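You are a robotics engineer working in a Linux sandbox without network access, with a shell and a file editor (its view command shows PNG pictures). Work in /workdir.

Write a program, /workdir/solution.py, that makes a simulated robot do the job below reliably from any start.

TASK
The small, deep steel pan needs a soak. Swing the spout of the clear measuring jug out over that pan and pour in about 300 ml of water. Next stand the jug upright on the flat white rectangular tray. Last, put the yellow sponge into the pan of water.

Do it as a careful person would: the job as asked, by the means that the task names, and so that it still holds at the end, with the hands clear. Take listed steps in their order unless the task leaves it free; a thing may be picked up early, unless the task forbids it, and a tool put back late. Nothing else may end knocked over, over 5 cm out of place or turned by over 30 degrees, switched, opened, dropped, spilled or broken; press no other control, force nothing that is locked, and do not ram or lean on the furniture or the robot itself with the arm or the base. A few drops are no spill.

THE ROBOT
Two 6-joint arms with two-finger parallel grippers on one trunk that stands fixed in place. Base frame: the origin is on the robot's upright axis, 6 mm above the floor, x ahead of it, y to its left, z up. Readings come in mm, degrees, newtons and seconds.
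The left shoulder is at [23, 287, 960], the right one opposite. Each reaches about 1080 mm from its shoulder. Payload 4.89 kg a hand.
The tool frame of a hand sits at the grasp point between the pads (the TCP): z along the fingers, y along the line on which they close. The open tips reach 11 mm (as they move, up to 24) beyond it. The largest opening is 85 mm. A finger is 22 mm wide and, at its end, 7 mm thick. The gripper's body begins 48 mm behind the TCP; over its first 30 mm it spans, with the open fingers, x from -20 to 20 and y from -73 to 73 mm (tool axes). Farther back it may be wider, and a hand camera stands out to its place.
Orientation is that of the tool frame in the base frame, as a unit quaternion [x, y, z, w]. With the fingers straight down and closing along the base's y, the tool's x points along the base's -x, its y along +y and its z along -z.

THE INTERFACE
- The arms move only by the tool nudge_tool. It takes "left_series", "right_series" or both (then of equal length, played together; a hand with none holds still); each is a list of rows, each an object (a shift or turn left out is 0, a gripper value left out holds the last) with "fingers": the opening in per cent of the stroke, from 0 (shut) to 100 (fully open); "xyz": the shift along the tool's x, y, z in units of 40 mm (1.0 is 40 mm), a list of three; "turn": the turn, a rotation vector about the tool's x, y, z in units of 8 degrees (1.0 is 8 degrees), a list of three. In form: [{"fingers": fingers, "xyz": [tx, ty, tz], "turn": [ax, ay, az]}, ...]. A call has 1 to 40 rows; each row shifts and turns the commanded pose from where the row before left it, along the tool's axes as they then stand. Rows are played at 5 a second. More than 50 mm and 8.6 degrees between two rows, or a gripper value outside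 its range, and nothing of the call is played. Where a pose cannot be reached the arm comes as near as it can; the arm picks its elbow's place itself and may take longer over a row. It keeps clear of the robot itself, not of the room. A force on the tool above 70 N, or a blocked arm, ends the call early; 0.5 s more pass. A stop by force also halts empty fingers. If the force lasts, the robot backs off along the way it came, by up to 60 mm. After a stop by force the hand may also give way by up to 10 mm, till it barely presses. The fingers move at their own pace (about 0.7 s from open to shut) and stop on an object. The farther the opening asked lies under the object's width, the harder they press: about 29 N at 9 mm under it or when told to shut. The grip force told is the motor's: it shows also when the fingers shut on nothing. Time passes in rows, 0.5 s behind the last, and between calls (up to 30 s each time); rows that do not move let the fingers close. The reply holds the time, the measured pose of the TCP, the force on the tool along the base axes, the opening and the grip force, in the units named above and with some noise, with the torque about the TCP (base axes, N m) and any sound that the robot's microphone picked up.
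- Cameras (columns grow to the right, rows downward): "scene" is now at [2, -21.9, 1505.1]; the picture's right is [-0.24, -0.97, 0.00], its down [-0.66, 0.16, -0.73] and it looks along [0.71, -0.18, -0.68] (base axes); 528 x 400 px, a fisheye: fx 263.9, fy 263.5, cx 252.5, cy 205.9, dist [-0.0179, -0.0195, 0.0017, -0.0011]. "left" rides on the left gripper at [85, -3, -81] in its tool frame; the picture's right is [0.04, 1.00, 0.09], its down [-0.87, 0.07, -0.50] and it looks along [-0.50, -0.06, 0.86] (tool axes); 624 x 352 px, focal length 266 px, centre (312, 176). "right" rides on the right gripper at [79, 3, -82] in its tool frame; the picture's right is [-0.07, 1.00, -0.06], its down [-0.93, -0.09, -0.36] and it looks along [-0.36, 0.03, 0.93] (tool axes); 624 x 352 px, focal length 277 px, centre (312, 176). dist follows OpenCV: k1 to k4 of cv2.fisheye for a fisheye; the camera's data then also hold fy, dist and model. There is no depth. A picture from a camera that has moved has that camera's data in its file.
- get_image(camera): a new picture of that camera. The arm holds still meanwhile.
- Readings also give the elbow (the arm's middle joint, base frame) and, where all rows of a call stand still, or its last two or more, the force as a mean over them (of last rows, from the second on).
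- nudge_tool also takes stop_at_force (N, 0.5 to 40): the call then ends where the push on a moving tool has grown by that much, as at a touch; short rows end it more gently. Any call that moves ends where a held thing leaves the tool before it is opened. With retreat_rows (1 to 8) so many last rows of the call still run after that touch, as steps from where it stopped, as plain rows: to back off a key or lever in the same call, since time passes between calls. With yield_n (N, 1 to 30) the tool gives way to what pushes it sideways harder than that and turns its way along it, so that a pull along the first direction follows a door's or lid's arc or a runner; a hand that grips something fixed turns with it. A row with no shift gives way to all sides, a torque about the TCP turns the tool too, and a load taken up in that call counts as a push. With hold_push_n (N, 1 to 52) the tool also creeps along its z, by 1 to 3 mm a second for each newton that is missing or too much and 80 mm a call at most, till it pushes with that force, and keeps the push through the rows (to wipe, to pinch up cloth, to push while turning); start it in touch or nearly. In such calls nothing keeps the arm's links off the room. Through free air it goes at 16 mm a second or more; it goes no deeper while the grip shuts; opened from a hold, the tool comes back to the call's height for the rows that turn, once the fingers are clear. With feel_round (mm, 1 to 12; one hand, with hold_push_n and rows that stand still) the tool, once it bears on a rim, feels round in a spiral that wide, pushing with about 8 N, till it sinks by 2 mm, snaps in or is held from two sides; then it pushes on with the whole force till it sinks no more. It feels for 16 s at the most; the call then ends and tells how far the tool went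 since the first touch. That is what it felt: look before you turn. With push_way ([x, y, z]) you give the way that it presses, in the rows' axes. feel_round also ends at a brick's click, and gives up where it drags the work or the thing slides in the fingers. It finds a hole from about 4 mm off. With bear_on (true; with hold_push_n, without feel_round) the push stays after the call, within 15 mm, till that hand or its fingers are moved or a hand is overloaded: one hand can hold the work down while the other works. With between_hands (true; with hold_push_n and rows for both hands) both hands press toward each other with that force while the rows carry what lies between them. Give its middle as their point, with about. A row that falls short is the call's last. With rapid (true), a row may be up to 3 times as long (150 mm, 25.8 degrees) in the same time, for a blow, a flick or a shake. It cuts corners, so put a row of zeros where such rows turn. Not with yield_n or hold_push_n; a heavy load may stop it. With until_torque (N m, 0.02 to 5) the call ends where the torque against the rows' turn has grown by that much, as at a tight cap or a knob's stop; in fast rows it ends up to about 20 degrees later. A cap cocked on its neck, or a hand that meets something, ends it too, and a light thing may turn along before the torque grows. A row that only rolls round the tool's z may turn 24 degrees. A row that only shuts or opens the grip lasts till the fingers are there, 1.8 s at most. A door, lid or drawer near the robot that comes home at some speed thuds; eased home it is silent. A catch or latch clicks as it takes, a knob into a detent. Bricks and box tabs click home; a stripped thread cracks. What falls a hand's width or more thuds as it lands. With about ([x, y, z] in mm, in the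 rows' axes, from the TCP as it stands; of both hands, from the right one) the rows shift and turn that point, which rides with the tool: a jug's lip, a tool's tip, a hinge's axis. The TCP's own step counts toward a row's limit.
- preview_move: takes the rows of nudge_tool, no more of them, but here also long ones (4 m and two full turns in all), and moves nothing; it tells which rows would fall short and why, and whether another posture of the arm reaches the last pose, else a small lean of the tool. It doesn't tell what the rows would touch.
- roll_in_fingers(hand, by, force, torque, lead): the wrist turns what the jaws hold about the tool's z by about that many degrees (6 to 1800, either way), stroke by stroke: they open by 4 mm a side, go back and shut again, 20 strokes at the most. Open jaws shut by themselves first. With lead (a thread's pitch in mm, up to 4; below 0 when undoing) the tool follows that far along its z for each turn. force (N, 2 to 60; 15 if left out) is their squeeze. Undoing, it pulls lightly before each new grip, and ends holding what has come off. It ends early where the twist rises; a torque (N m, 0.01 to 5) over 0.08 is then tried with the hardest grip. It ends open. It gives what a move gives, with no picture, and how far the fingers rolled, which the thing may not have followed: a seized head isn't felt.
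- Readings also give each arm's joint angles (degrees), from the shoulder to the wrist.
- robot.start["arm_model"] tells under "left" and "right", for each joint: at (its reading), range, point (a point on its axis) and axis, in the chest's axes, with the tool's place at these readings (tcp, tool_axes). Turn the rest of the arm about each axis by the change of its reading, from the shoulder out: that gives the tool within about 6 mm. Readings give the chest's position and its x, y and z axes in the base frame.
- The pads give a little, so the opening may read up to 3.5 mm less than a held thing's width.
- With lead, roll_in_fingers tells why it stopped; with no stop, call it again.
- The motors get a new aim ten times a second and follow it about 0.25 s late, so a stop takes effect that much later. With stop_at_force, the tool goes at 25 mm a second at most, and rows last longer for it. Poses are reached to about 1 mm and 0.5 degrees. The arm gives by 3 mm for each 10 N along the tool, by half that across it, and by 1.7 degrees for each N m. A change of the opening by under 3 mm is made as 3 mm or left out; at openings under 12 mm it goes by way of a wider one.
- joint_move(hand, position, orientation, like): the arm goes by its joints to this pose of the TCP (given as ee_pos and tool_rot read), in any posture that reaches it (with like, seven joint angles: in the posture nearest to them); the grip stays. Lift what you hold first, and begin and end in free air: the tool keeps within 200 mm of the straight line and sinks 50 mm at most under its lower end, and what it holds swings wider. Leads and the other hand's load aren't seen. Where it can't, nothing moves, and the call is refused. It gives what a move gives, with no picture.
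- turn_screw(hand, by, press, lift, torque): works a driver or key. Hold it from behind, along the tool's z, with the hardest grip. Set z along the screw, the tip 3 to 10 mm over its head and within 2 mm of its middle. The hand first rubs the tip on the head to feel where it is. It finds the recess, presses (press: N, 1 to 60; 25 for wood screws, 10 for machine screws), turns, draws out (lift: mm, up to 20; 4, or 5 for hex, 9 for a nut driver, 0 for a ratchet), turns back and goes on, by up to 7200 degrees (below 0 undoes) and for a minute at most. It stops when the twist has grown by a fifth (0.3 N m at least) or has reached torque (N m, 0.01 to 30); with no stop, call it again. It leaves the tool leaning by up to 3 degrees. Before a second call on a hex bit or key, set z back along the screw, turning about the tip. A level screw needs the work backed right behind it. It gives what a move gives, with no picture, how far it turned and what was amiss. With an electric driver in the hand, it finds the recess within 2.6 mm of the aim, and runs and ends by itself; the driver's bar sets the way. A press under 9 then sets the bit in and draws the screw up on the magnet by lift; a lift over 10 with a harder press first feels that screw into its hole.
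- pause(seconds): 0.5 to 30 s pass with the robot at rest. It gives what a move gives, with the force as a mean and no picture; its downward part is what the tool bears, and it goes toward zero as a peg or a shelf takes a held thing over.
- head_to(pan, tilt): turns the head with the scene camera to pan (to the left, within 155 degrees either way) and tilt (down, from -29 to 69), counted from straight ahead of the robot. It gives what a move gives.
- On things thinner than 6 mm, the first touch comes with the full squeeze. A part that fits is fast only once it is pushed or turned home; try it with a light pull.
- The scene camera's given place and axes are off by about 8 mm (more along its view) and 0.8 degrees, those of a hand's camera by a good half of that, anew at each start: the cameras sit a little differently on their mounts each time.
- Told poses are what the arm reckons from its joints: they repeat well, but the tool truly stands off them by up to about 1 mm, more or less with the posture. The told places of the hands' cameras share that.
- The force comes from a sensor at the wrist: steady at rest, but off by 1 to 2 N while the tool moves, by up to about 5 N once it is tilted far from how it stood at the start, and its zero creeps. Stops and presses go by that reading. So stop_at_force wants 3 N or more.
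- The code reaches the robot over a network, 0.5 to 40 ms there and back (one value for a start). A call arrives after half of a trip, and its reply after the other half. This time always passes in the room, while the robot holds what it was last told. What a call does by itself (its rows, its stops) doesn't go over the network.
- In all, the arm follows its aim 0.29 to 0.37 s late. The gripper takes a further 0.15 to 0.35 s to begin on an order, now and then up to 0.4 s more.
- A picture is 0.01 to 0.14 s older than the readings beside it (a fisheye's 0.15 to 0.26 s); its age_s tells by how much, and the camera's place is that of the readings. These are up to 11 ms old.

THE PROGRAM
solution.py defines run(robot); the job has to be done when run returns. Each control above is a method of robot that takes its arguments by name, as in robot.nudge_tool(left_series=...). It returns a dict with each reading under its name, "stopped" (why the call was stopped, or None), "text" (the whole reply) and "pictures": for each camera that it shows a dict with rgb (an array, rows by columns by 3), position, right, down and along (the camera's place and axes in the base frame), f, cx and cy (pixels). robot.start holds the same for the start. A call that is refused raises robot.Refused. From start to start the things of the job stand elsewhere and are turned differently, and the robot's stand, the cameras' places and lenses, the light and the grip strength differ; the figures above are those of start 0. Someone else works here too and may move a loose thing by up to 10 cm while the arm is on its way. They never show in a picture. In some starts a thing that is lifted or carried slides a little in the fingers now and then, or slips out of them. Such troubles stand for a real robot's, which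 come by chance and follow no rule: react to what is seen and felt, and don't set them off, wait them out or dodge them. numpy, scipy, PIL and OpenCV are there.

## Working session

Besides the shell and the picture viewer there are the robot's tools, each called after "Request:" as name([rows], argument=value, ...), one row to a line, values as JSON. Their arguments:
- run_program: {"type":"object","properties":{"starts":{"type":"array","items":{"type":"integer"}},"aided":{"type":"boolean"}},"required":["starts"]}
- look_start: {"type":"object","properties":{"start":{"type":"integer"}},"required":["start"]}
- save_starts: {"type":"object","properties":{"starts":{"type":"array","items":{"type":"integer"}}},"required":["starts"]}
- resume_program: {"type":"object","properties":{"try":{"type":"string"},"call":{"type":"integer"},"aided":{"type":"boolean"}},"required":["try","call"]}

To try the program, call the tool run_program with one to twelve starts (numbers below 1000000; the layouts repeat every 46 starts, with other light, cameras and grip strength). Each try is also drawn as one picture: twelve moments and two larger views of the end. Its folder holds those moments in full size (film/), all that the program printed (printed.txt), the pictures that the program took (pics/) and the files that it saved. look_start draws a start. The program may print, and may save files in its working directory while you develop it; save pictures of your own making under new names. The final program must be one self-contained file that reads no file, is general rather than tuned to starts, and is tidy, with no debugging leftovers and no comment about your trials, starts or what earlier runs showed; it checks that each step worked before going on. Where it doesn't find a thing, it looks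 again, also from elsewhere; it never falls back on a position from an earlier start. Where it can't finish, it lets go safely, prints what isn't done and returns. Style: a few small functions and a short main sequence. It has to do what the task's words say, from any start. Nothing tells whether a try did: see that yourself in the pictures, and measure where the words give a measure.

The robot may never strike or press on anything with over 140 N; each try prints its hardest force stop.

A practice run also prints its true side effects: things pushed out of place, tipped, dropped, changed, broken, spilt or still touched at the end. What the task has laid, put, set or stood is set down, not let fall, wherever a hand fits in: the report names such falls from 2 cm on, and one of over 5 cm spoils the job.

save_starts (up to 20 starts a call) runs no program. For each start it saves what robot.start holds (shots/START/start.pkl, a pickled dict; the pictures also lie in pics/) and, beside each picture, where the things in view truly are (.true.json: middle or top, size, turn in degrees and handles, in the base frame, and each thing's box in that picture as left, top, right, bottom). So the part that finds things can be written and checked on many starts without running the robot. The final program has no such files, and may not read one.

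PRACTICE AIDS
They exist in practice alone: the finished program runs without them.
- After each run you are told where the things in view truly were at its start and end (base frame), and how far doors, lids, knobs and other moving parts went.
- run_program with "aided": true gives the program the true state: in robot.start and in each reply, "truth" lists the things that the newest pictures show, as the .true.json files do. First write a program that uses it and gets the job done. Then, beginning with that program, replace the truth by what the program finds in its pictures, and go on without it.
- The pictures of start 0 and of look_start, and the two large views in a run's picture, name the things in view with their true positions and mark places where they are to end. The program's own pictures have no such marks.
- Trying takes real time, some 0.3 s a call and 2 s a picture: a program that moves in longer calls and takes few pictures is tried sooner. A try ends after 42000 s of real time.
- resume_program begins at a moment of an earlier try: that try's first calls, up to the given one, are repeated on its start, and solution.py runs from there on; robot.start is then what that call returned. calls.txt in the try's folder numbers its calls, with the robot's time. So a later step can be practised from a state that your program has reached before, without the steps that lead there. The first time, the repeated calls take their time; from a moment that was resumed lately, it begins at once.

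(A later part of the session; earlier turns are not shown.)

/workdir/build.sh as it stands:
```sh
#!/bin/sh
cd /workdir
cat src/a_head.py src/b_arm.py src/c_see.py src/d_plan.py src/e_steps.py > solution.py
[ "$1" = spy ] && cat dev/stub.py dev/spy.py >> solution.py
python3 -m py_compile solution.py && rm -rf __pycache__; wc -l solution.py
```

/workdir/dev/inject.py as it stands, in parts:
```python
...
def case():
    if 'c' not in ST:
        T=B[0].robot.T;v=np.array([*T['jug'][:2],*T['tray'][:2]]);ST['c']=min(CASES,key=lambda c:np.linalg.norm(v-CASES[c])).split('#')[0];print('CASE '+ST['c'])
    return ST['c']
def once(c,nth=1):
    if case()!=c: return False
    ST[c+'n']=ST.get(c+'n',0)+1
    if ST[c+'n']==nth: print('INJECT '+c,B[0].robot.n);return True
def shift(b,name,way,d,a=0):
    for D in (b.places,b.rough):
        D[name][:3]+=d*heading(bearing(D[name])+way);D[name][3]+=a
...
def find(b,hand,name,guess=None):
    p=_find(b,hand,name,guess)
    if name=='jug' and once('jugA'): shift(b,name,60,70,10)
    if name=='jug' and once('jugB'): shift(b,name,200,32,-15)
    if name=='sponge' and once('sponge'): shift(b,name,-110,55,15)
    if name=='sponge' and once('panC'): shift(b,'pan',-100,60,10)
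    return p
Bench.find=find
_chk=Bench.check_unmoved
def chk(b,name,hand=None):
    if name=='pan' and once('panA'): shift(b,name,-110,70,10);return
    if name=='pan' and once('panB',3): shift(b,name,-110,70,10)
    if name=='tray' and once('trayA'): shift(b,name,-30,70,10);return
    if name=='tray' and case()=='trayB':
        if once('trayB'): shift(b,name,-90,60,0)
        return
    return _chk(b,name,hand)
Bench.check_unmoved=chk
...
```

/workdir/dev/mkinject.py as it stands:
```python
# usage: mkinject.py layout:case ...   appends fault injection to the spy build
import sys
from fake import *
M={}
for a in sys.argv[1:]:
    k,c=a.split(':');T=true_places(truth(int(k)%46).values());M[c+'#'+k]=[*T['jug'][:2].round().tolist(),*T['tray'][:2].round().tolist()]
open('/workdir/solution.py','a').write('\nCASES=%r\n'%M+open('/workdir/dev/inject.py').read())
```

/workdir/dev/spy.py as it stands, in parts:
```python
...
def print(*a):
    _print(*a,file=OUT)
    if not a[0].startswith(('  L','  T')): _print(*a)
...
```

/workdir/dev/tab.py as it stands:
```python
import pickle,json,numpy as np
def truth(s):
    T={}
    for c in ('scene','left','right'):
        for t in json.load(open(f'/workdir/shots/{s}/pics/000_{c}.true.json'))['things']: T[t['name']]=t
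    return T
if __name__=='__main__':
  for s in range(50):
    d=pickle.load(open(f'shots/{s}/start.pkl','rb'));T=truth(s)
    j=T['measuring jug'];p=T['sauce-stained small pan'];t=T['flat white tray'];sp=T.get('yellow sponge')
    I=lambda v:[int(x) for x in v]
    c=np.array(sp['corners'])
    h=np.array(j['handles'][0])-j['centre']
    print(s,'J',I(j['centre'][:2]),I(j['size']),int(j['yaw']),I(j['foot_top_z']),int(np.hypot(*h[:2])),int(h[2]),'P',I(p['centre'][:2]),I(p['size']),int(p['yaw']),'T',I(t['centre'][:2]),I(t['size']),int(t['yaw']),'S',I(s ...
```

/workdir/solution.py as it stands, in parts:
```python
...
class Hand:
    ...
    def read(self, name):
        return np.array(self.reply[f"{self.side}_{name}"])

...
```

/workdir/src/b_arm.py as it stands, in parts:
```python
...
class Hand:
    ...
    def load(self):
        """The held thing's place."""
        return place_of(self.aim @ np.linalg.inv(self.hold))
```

```bash
cd /workdir/dev; export OMP_NUM_THREADS=1; python3 t40.py; (python3 t38.py 0 & python3 t38.py 1; wait); python3 - <<'EOF'
import pickle,numpy as np
np.set_printoptions(suppress=True,precision=2,linewidth=200)
O=pickle.load(open('/tmp/c0.pkl','rb'))+pickle.load(open('/tmp/c1.pkl','rb'))
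T=sorted([o for o in O if o[0]],key=lambda o:o[7].max());F=sorted([o for o in O if not o[0] and o[1]>.19],key=lambda o:-o[7].max());print(len(T),len(F))
for o in T[:8]+F[:10]: print(o[0],'%.2f %.2f'%o[1:3],*o[3:])
EOF
```

```text
107 wrong []
shot37 0.17 0.15 [1084. -425.] [ 0.014 -0.09  -0.032  0.025  0.017  0.009  0.833]
shot2014 0.16 0.14 [841.  62.] [-0.093 -0.087 -0.051  0.05   0.017  0.008  0.833]
shot2015 0.18 0.15 [1076. -449.] [-0.095 -0.104 -0.021  0.041  0.031  0.01   0.833]
shot28 0.15 0.11 [ 554. -548.] [-0.241 -0.073 -0.043  0.093  0.019  0.019  0.81 ]
019_39:4 0.23 0.17 [1074.  126.] [-0.138 -0.081 -0.035  0.066  0.031  0.029  0.832]
019_37:4 0.21 0.14 [1087. -420.] [-0.004 -0.082 -0.034  0.044  0.026  0.009  0.833]
017_97:4 0.25 0.16 [827. 113.] [-0.145 -0.085 -0.087  0.063  0.017  0.029  0.833]
shot2007 0.17 0.11 [589.  64.] [-0.055 -0.065 -0.081  0.053  0.015  0.019  0.759]
shot2010 0.16 0.10 [ 858. -589.] [-0.034 -0.079 -0.07   0.044  0.025  0.023  0.833]
019_30:75 0.15 0.09 [1059.  168.] [-0.073 -0.021 -0.069  0.042  0.006  0.013  0.443]
019_28:4 0.15 0.08 [ 546. -539.] [-0.261 -0.068 -0.049  0.1    0.023  0.019  0.764]
018_start114 0.23 0.12 [ 620. -706.] [-0.141 -0.082 -0.021  0.086  0.011  0.007  0.833]
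[[-0.261 -0.106 -0.123  0.021  0.006  0.007  0.443]
 [-0.208 -0.102 -0.101  0.026  0.009  0.009  0.702]
 [-0.048 -0.064 -0.058  0.057  0.018  0.021  0.833]
 [ 0.043 -0.044 -0.03   0.148  0.029  0.037  0.933]
 [ 0.062 -0.021 -0.006  0.17   0.032  0.055  0.995]]
[0.3   0.531 0.884]
80 55
True 0.47 0.49 019_start14 find:jug 34 67.5 [0.38 0.48] [-0.24 -0.05 -0.02] [0.2  0.03 0.02]
True 0.49 0.51 017_start100 find:jug 16 67.5 [0.49 0.5 ] [-0.2  -0.03 -0.02] [0.18 0.02 0.04]
True 0.35 0.41 017_start103 find:jug 16 67.5 [0.44 0.55] [ 0.09 -0.06 -0.05] [0.23 0.03 0.12]
True 0.47 0.49 016_start35 find:jug 16 67.5 [0.43 0.6 ] [ 0.06 -0.05 -0.03] [0.29 0.03 0.04]
True 0.47 0.49 016_start14 find:jug 16 67.5 [0.38 0.62] [-0.24 -0.05 -0.01] [0.2  0.03 0.03]
True 0.57 0.62 016_start23 find:jug 16 67.5 [0.55 0.63] [ 0.02 -0.05 -0.04] [0.14 0.01 0.02]
True 0.47 0.48 019_start14 find:jug 16 67.5 [0.38 0.64] [-0.24 -0.05 -0.01] [0.2  0.03 0.03]
True 0.37 0.39 017_start103 find:jug 36 67.5 [0.27 0.65] [ 0.04 -0.05 -0.05] [0.25 0.03 0.09]
False 0.20 0.22 019_start38 find:sponge 87 30.0 [0.7  0.53] [-0.05 -0.   -0.02] [0.15 0.01 0.04]
False 0.22 0.25 016_start33 find:sponge 95 30.0 [0.51 0.68] [ 0.09  0.01 -0.  ] [0.13 0.02 0.03]
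False 0.19 0.20 016_start35 find:tray 12 67.5 [0.67 0.56] [ 0.03 -0.   -0.01] [0.3  0.02 0.07]
False 0.20 0.22 017_start102 find:sponge 87 30.0 [0.55 0.4 ] [-0.14 -0.02  0.01] [0.19 0.02 0.03]
False 0.22 0.25 017_start98 find:sponge 86 30.0 [0.36 0.24] [ 0.06 -0.01 -0.  ] [0.25 0.04 0.08]
False 0.22 0.25 016_start41 find:pan 8 67.5 [0.26 0.  ] [-0.08  0.36  0.17] [0.52 0.13 0.07]
False 0.19 0.23 019_start36 find:sponge 86 30.0 [0.17 0.25] [0.12 0.02 0.16] [0.25 0.03 0.1 ]
False 0.23 0.23 016_start42 find:sponge 95 30.0 [0.23 0.23] [0.21 0.03 0.26] [0.08 0.01 0.04]
False 0.24 0.24 016_start31 find:sponge 95 30.0 [0.19 0.19] [0.14 0.04 0.28] [0.26 0.02 0.09]
False 0.24 0.28 017_start96 find:pan 8 67.5 [0.15 0.07] [-0.37 -0.03 -0.03] [0.29 0.08 0.07]
```

```bash
cd /workdir/dev; python3 - <<'EOF'
s=open('inject.py').read()
s=s.replace("    return p\nBench.find=find","    if name=='sponge' and once('panD'): shift(b,'pan',-100,62,0)\n    return p\nBench.find=find")
s=s.replace("    return _chk(b,name,hand)","    if name=='pan' and hand and case()=='panD': return\n    return _chk(b,name,hand)")
s+="ATTEMPTS=3\n"
open('inject.py','w').write(s)
EOF
cd ..; sh build.sh; cp solution.py dev/solution_020_clean.py; sh build.sh spy; cd dev; python3 mkinject.py 29:none 38:none 28:panA 39:panC 43:panB 140:none 149:none 139:none 40:none 44:none 163:none 183:panD; cd ..; python3 -m py_compile solution.py; rm -rf __pycache__
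```

```text
1046 solution.py
1117 solution.py
```

Request:
run_program(starts=[29,38,28,39,43,140,149,139,40,44,163,183], aided=true)

```text
start 29: the simulator could not run this start; take another

start 38: the simulator could not run this start; take another

start 28: the simulator could not run this start; take another

start 39: the simulator could not run this start; take another

start 43: the simulator could not run this start; take another

start 140: the simulator could not run this start; take another

start 149: the simulator could not run this start; take another

start 139: the simulator could not run this start; take another

start 40: the simulator could not run this start; take another

start 44: the simulator could not run this start; take another

start 163: the simulator could not run this start; take another

start 183: the simulator could not run this start; take another
```

```bash
cd /workdir; ls; cat build.sh; wc -l src/*; ls runs | tail -30
```

```text
build.sh
dev
pics
runs
shots
solution.py
src
start0
#!/bin/sh
cd /workdir
cat src/a_head.py src/b_arm.py src/c_see.py src/d_plan.py src/e_steps.py > solution.py
[ "$1" = spy ] && cat dev/stub.py dev/spy.py >> solution.py
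python3 -m py_compile solution.py && rm -rf __pycache__; wc -l solution.py
  103 src/a_head.py
  200 src/b_arm.py
  225 src/c_see.py
  215 src/d_plan.py
  303 src/e_steps.py
 1046 total
018_start112
018_start113
018_start114
018_start117
018_start118
018_start119
019_start0
019_start14
019_start28
019_start29
019_start30
019_start32
019_start34
019_start36
019_start37
019_start38
019_start39
019_start45
021_start139
021_start140
021_start149
021_start163
021_start183
021_start28
021_start29
021_start38
021_start39
021_start40
021_start43
021_start44
```

```bash
cd /workdir; for d in runs/021_* runs/020_*; do echo $d; ls -la $d 2>/dev/null| head -20; done 2>&1 | head -80; df -h . ; du -sh runs; nproc; uptime
```

```text
runs/021_start139
total 76
drwxr-xr-x  4 agent agent  4096 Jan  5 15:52 .
drwxr-xr-x 90 agent agent  4096 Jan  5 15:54 ..
drwxr-xr-x  2 agent agent  4096 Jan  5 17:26 .link
drwxr-xr-x  2 agent agent  4096 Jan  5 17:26 pics
-rw-r--r--  1 agent agent    55 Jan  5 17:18 printed.txt
-rw-r--r--  1 agent agent 55820 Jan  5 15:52 solution.py
-rw-r--r--  1 agent agent     0 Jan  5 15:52 spy.txt
runs/021_start140
total 76
drwxr-xr-x  4 agent agent  4096 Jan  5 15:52 .
drwxr-xr-x 90 agent agent  4096 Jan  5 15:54 ..
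drwxr-xr-x  2 agent agent  4096 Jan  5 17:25 .link
drwxr-xr-x  2 agent agent  4096 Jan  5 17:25 pics
-rw-r--r--  1 agent agent    55 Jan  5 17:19 printed.txt
-rw-r--r--  1 agent agent 55820 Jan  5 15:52 solution.py
-rw-r--r--  1 agent agent     0 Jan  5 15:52 spy.txt
runs/021_start149
total 76
drwxr-xr-x  4 agent agent  4096 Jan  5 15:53 .
drwxr-xr-x 90 agent agent  4096 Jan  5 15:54 ..
drwxr-xr-x  2 agent agent  4096 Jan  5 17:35 .link
drwxr-xr-x  2 agent agent  4096 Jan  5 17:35 pics
-rw-r--r--  1 agent agent    55 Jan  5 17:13 printed.txt
-rw-r--r--  1 agent agent 55820 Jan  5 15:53 solution.py
-rw-r--r--  1 agent agent     0 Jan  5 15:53 spy.txt
runs/021_start163
total 76
drwxr-xr-x  4 agent agent  4096 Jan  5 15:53 .
drwxr-xr-x 90 agent agent  4096 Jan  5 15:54 ..
drwxr-xr-x  2 agent agent  4096 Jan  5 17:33 .link
drwxr-xr-x  2 agent agent  4096 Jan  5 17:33 pics
-rw-r--r--  1 agent agent    55 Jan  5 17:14 printed.txt
-rw-r--r--  1 agent agent 55820 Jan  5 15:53 solution.py
-rw-r--r--  1 agent agent     0 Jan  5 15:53 spy.txt
runs/021_start183
total 76
drwxr-xr-x  4 agent agent  4096 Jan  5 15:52 .
drwxr-xr-x 90 agent agent  4096 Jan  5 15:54 ..
drwxr-xr-x  2 agent agent  4096 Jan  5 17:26 .link
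drwxr-xr-x  2 agent agent  4096 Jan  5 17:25 pics
-rw-r--r--  1 agent agent    55 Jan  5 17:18 printed.txt
-rw-r--r--  1 agent agent 55820 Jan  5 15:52 solution.py
-rw-r--r--  1 agent agent     0 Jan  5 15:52 spy.txt
runs/021_start28
total 76
drwxr-xr-x  4 agent agent  4096 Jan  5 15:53 .
drwxr-xr-x 90 agent agent  4096 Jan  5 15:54 ..
drwxr-xr-x  2 agent agent  4096 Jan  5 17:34 .link
drwxr-xr-x  2 agent agent  4096 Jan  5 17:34 pics
-rw-r--r--  1 agent agent   113 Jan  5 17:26 printed.txt
-rw-r--r--  1 agent agent 55820 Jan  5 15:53 solution.py
-rw-r--r--  1 agent agent     0 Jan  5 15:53 spy.txt
runs/021_start29
total 76
drwxr-xr-x  4 agent agent  4096 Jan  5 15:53 .
drwxr-xr-x 90 agent agent  4096 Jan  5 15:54 ..
drwxr-xr-x  2 agent agent  4096 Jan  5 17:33 .link
drwxr-xr-x  2 agent agent  4096 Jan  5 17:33 pics
-rw-r--r--  1 agent agent    55 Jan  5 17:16 printed.txt
-rw-r--r--  1 agent agent 55820 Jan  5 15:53 solution.py
-rw-r--r--  1 agent agent     0 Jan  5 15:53 spy.txt
runs/021_start38
total 76
drwxr-xr-x  4 agent agent  4096 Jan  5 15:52 .
drwxr-xr-x 90 agent agent  4096 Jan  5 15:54 ..
drwxr-xr-x  2 agent agent  4096 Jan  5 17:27 .link
drwxr-xr-x  2 agent agent  4096 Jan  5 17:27 pics
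-rw-r--r--  1 agent agent    55 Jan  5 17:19 printed.txt
-rw-r--r--  1 agent agent 55820 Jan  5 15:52 solution.py
-rw-r--r--  1 agent agent     0 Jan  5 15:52 spy.txt
runs/021_start39
total 76
drwxr-xr-x  4 agent agent  4096 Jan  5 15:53 .
drwxr-xr-x 90 agent agent  4096 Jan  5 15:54 ..
drwxr-xr-x  2 agent agent  4096 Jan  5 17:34 .link
drwxr-xr-x  2 agent agent  4096 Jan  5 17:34 pics
-rw-r--r--  1 agent agent    55 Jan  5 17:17 printed.txt
-rw-r--r--  1 agent agent 55820 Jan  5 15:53 solution.py
Filesystem      Size  Used Avail Use% Mounted on
/dev/vda        252G  4.0G   78G   5% /
2.2G	runs
2
 17:36:08 up 1 day, 10:44,  0 users,  load average: 0.01, 0.04, 0.00
```

```bash
cd /workdir; cat src/a_head.py src/b_arm.py
```

```text
"""Pour 300 ml from the jug into the small pan, stand the jug on the tray, put the sponge in the pan.

Lengths are mm, angles degrees, poses 4x4 matrices in the base frame. A thing's place is
(x, y, z, yaw) of the middle of its foot; the jug's x axis runs from its spout to its handle.
"""
from collections import namedtuple
from itertools import product

import cv2
import numpy as np
from scipy.spatial.transform import Rotation, Slerp

POUR_ML = 300
ATTEMPTS = 7
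TABLE_GUESS = 880                       # only starts the search; the cameras give the true height
JUG_HEIGHT, JUG_RIM, JUG_FOOT = 145, 60, 52
JUG_OUTLINE = (86, JUG_RIM, JUG_RIM)    # from spout to handle: half length, half width, corner radius
SPOUT = np.array([-70.0, 0, JUG_HEIGHT])
JUG_BORE, JUG_FLOOR = (49.3, 56.9), 6   # inner radius at foot and rim; thickness of the bottom
HANDLE = [[62, 0, 133.6], [83.5, 0, 133.6], [91, 0, 129.5], [96.6, 0, 120], [94.3, 0, 30]]
HANDLE_THICKNESS, HANDLE_OPENING, SPONGE_SQUEEZED = 10, 28, 40
HANDLE_OUT = 96                         # from the jug's axis to the middle of the handle's bar
PAN_HEIGHT, PAN_FLANGE = 100, (96, 89, 30)
PAN_MOUTH, PAN_FOOT = (85.5, 78.5, 20), (80, 73, 18)
TRAY_HEIGHT, TRAY_EDGE = 12, (98, 128, 12)
SPONGE_HEIGHT, SPONGE_TOP = 35, (54.5, 34, 5)
MUG_HEIGHT, MUG_RADIUS = 85, 36
CARRY_HEIGHT = 140                      # clears the crockery and the pan, even if the load slides down
READY_TILT, FULL_TILT = 25, 78
SIDES = ("left", "right")
UP = np.array([0.0, 0, 1])


class Trouble(Exception):
    """A step did not work."""


# ---------------------------------------------------------------- geometry

def heading(angle):
    a = np.radians(angle)
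    return np.stack([np.cos(a), np.sin(a), np.zeros_like(a)], -1)


def bearing(vector):
    return np.degrees(np.arctan2(vector[..., 1], vector[..., 0]))


def wrap(angle, period=360):
    return (angle + period / 2) % period - period / 2


def dot(a, b):
    return np.sum(a * b, -1)


def pose(point, axes=np.eye(3)):
    point = np.asarray(point, float)
    result = np.zeros(point.shape[:-1] + (4, 4))
    result[..., :3, :3], result[..., :3, 3], result[..., 3, 3] = axes, point, 1
    return result


def apply(frame, points):
    return points @ np.swapaxes(frame[..., :3, :3], -1, -2) + frame[..., None, :3, 3]


def raised(frame, height):
    return pose(UP * height) @ frame


def place_pose(place):
    """Pose of (x, y, z, yaw), or of (x, y, z, yaw, tilt toward the spout)."""
    place = np.asarray(place, float)
    tilt = place[..., 4] if place.shape[-1] > 4 else 0 * place[..., 3]
    turn = Rotation.from_euler("ZY", np.stack([place[..., 3], -tilt], -1), degrees=True)
    return pose(place[..., :3], turn.as_matrix())


def place_of(frame):
    return np.array([*frame[:3, 3], bearing(frame[:3, 0]), np.degrees(np.arcsin(frame[2, 0]))])


def tool_axes(way, pitch, camera_up=False):
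    """Fingers pointing along a heading, pitched down, closing level."""
    z = heading(way) * np.cos(np.radians(pitch)) - UP * np.sin(np.radians(pitch))
    y = heading(way - 90 if camera_up else way + 90)
    return np.column_stack([np.cross(y, z), y, z])


def gap(a, b):
    """Distance and angle between poses."""
    step = np.linalg.inv(a) @ b
    return (np.linalg.norm(step[..., :3, 3], axis=-1),
            np.degrees(Rotation.from_matrix(step[..., :3, :3]).magnitude()))


def outside(points, shape):
    """Signed distance from a rounded rectangle."""
    d = np.abs(points[..., :2]) - np.array(shape[:2]) + shape[2]
    return np.linalg.norm(np.maximum(d, 0), axis=-1) + np.minimum(d.max(-1), 0) - shape[2]


# ---------------------------------------------------------------- arms

ARM_BASE = np.array([60.0, -420, 960])  # the right arm's; the left arm is its mirror image
UPPER_ARM, FOREARM, WRIST_ASIDE, WRIST_LINK, TOOL_LENGTH, LINK_RADIUS = 425, 392, 134, 100, 242, 60
JOINT_LOW = np.array([-150, -80, 10, 20, 20, -169])
JOINT_HIGH = np.array([150, 100, 156, 255, 154, 169])
PARKED = np.array([-15.0, -34, 68, 34, 90, 0])
PARKED_UPPER_ARM = np.linspace([95, -291, 960], [-128, -204, 1302], 6)
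HAND_BALLS = np.array([[0, 0, -255], [0, 0, -170], [0, 0, -115], [-42, 0, -98], [0, 60, -65], [0, -60, -65],
                       [88, 0, -94]])   # in the tool frame; the last one covers the camera
BALL_RADII = np.array([LINK_RADIUS] * 9 + [50, 50, 55, 40, 40, 24, 15, 15, 28])
GRIPPER_OUTLINE = np.array(
    [[x, y, z] for x in (-11, 11) for y, z in ((50, 16), (68, -26), (72, -40), (73, -55), (73, -80))]
    + [[x, 20, z] for x, z in ((-58, -118), (-58, -98), (-58, -79), (-39, -79), (-20, -64), (-20, -48),
                               (20, -48), (20, -64), (45, -78), (68, -78), (90, -78), (102, -100))])
OPEN = 85
SENSOR_BACK = 142                       # from the TCP to the wrist's force sensor


def mirrored(side, frames):
    flip = np.diag([1, -1 if side == "left" else 1, 1, 1])
    return flip @ frames @ flip


def arm_base(side):
    return mirrored(side, pose(ARM_BASE))[:3, 3]


def solve_arm(side, frames):
    """Joint angles (elbow up) for tool poses, and the middles of balls that cover arm and hand."""
    frames = mirrored(side, frames)
    x, y, z, point = (frames[..., :3, i] for i in range(4))
    wrist = point - TOOL_LENGTH * z - ARM_BASE
    out = np.maximum(np.linalg.norm(wrist[..., :2], axis=-1), WRIST_ASIDE)
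    swing = bearing(wrist) - np.degrees(np.arcsin(WRIST_ASIDE / out))
    ahead, aside = heading(swing), heading(swing + 90)
    link = np.cross(z, aside)
    link /= np.linalg.norm(link, axis=-1, keepdims=True) + 1e-9
    end = wrist - WRIST_LINK * link - WRIST_ASIDE * aside
    r, h = dot(end, ahead), end[..., 2]
    elbow = np.arccos(np.clip((r * r + h * h - UPPER_ARM ** 2 - FOREARM ** 2)
                              / (2 * UPPER_ARM * FOREARM), -1, 1))
    shoulder = np.arctan2(r, h) - np.arctan2(FOREARM * np.sin(elbow), UPPER_ARM + FOREARM * np.cos(elbow))
    nod = np.degrees(shoulder + elbow - np.arctan2(dot(link, ahead), link[..., 2])) + 90
    wag = np.arccos(np.clip(dot(z, aside), -1, 1))
    roll = np.arctan2(dot(link, y), -dot(link, x))
    joints = [swing, np.degrees(shoulder), np.degrees(elbow), wrap(nod - 100) + 100,
              np.degrees(wag), np.degrees(roll)]
    bend = UPPER_ARM * (ahead * np.sin(shoulder)[..., None] + UP * np.cos(shoulder)[..., None])
    links = [bend + 160 * aside - 10 * UP, *np.linspace(bend, end, 8), end + 60 * aside,
             end + WRIST_ASIDE * aside - 25 * link]
    balls = np.concatenate([np.stack(links, -2) + ARM_BASE, apply(frames, HAND_BALLS)], -2)
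    return np.stack(joints, -1), balls * [1, -1 if side == "left" else 1, 1]


def tool_pose(side, joints):
    swing, shoulder, elbow, nod, wag, roll = joints
    aside = heading(swing + 90)

    def leaning(angle):
        return heading(swing) * np.sin(np.radians(angle)) + UP * np.cos(np.radians(angle))

    link = leaning(shoulder + elbow - nod + 90)
    z = np.cross(aside, link) * np.sin(np.radians(wag)) + aside * np.cos(np.radians(wag))
    x = Rotation.from_rotvec(z * roll, degrees=True).apply(-link)
    point = (ARM_BASE + UPPER_ARM * leaning(shoulder) + FOREARM * leaning(shoulder + elbow)
             + WRIST_ASIDE * aside + WRIST_LINK * link + TOOL_LENGTH * z)
    return mirrored(side, pose(point, np.column_stack([x, np.cross(z, x), z])))


def joint_room(joints):
    return np.minimum(joints - JOINT_LOW, JOINT_HIGH - joints).min(-1)


def within_reach(side, frame):
    """The pose, drawn level toward the arm's base as far as it takes to reach it."""
    nearer = pose(np.arange(0, 150, 3)[:, None] * heading(bearing(arm_base(side) - frame[:3, 3]))) @ frame
    return nearer[np.argmax(solve_arm(side, nearer)[0][:, 2] > JOINT_LOW[2])]


def clearance(balls, place, shape, height):
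    """Room between the arm's balls and a standing thing."""
    balls = apply(np.linalg.inv(place_pose(place[:4])), balls)
    return (np.hypot(outside(balls, shape).clip(0), (balls[..., 2] - height).clip(0)) - BALL_RADII).min(-1)


def leeway(side, path, table):
    """Degrees left to the nearest joint limit along a path; below 0 if the path can't be used."""
    joints, balls = solve_arm(side, path)
    heights = (balls[..., 2] - BALL_RADII - table).min(0)
    other_arm = PARKED_UPPER_ARM * [1, 1 if side == "left" else -1, 1]
    if (heights[:-1].min() < 92 or heights[-1] < 42
            or np.linalg.norm(balls[:, :, None] - other_arm, axis=-1).min() < 2 * LINK_RADIUS
            or np.abs(np.diff(joints, axis=0)).max(initial=0) > 60):
        return -99
    return joint_room(joints).min()


class Hand:
    """One arm, with the pose it was last told to take."""

    def __init__(self, robot, side):
        self.robot, self.side, self.reply = robot, side, robot.start
        self.aim = self.measured()
        self.mount = np.linalg.inv(self.aim) @ camera_pose(robot.start["pictures"][side])
        self.lens_fits = [lens_error(robot.start["pictures"][side], self.mount)]
        self.hold = self.origin = None      # the tool's pose in the held thing's frame; where that stood

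    def read(self, name):
        return np.array(self.reply[f"{self.side}_{name}"])

    def measured(self):
        return pose(self.read("ee_pos"), Rotation.from_quat(self.read("tool_rot")).as_matrix())

    def look(self):
        picture = self.robot.get_image(camera=self.side)["pictures"][self.side]
        if self.read("gripper_width") > OPEN - 1:
            self.lens_fits.append(lens_error(picture, self.mount))
        return View(picture, max(self.lens_fits, key=lambda fit: fit[1])[0])

    def play(self, frames, opening=None, touch=None):
        """One call through these poses. False if a touch stopped it."""
        rows = []
        for before, after in zip([self.aim, *frames], frames):
            step = np.linalg.inv(before) @ after
            turn = Rotation.from_matrix(step[:3, :3]).as_rotvec(degrees=True)
            rows.append({"xyz": (step[:3, 3] / 40).tolist(), "turn": (turn / 8).tolist()})
            if opening is not None:
                rows[-1]["fingers"] = min(100.0, 100 * opening / OPEN)
        options = {"stop_at_force": touch} if touch else {}
        self.reply = self.robot.nudge_tool(**{f"{self.side}_series": rows}, **options)
        distance, angle = gap(frames[-1], self.measured())
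        astray = self.reply["stopped"] or distance > 5 or angle > 3
        self.aim = self.measured() if astray else frames[-1]
        if "left the tool" in (self.reply["stopped"] or ""):
            self.hold = None
            raise Trouble("the load slipped out of the fingers")
        if not touch and (self.reply["stopped"] or distance > 15 or angle > 6):
            raise Trouble(f"the {self.side} arm fell short: {self.reply['stopped'] or 'out of reach'}")
        return not self.reply["stopped"]

    def follow(self, path, speed=40, spin=7.5, opening=None, touch=None, ease=True):
        """Move through poses, at most speed mm and spin degrees a row. False if a touch stopped it."""
        path = np.array([self.aim, *path])
        distance, angle = gap(path[:-1], path[1:])
        rows = np.cumsum([0, *(np.maximum(distance / speed, angle / spin) + 1e-6)])
        turning = Slerp(rows, Rotation.from_matrix(path[:, :3, :3]))
        ramp = 4 if ease and not touch else 1
        calls = int(np.ceil(rows[-1] / (40 - ramp)))
        count = int(np.ceil(rows[-1] / calls)) + ramp - 1
        pace = np.minimum(np.minimum(np.arange(1, count + 1), np.arange(count, 0, -1)), ramp)
        for call in range(calls):
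            at = np.minimum((call + np.cumsum(pace) / pace.sum()) / calls, 1) * rows[-1]
            points = np.column_stack([np.interp(at, rows, path[:, i, 3]) for i in range(3)])
            if not self.play(pose(points, turning(at).as_matrix()), opening, touch):
                return False
        return True

    def creep(self, goal, opening=None):
        """Move slowly to a pose that nothing should be in the way of."""
        if not self.follow([goal], 5, opening=opening, touch=6):
            raise Trouble("the hand touched something on its way in")

    def travel(self, goal, table, opening=None):
        """Go to a far pose by even joint motion, above everything on the table."""
        ends, _ = solve_arm(self.side, np.array([self.aim, within_reach(self.side, goal)]))
        path = np.array([tool_pose(self.side, joints) for joints in np.linspace(*ends, 30)])
        low = np.minimum(path[:, 2, 3] - 30, (solve_arm(self.side, path)[1][..., 2] - BALL_RADII).min(-1))
        floor = np.minimum(table + JUG_HEIGHT + 40, np.linspace(low[0], low[-1], 30))
        path[:, 2, 3] += np.maximum(floor - low, 0)
        self.follow([within_reach(self.side, frame) for frame in path[1:]], opening=opening)

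    def park(self, table):
        goal = tool_pose(self.side, PARKED)
        if gap(self.aim, goal)[0] > 10:
            self.travel(goal, table)

    def grip(self, opening):
        """Set the fingers and give the opening they came to."""
        self.play([self.aim] * 3, opening)
        return float(self.read("gripper_width"))

    def on_handle(self):
        """Whether the fingers are set as narrow as the jug's handle needs them."""
        return self.read("gripper_width") < HANDLE_OPENING + 3

    def weigh(self):
        """The held jug's grams, up to a constant. The wrist's torque tells them better than its force."""
        sensor, moments = pose([0, 0, -SENSOR_BACK]), []
        for _ in range(8):
            self.reply = self.robot.pause(seconds=0.5)
            leverage = SENSOR_BACK * np.cross(self.aim[:3, 2], self.read("mean force"))
            moments.append(1000 * self.read("torque") + leverage)
        return np.mean(moments, axis=0) @ heading(self.load()[3]) / (self.hold @ sensor)[1, 3] / 0.00981

    def load(self):
        """The held thing's place."""
        return place_of(self.aim @ np.linalg.inv(self.hold))
```

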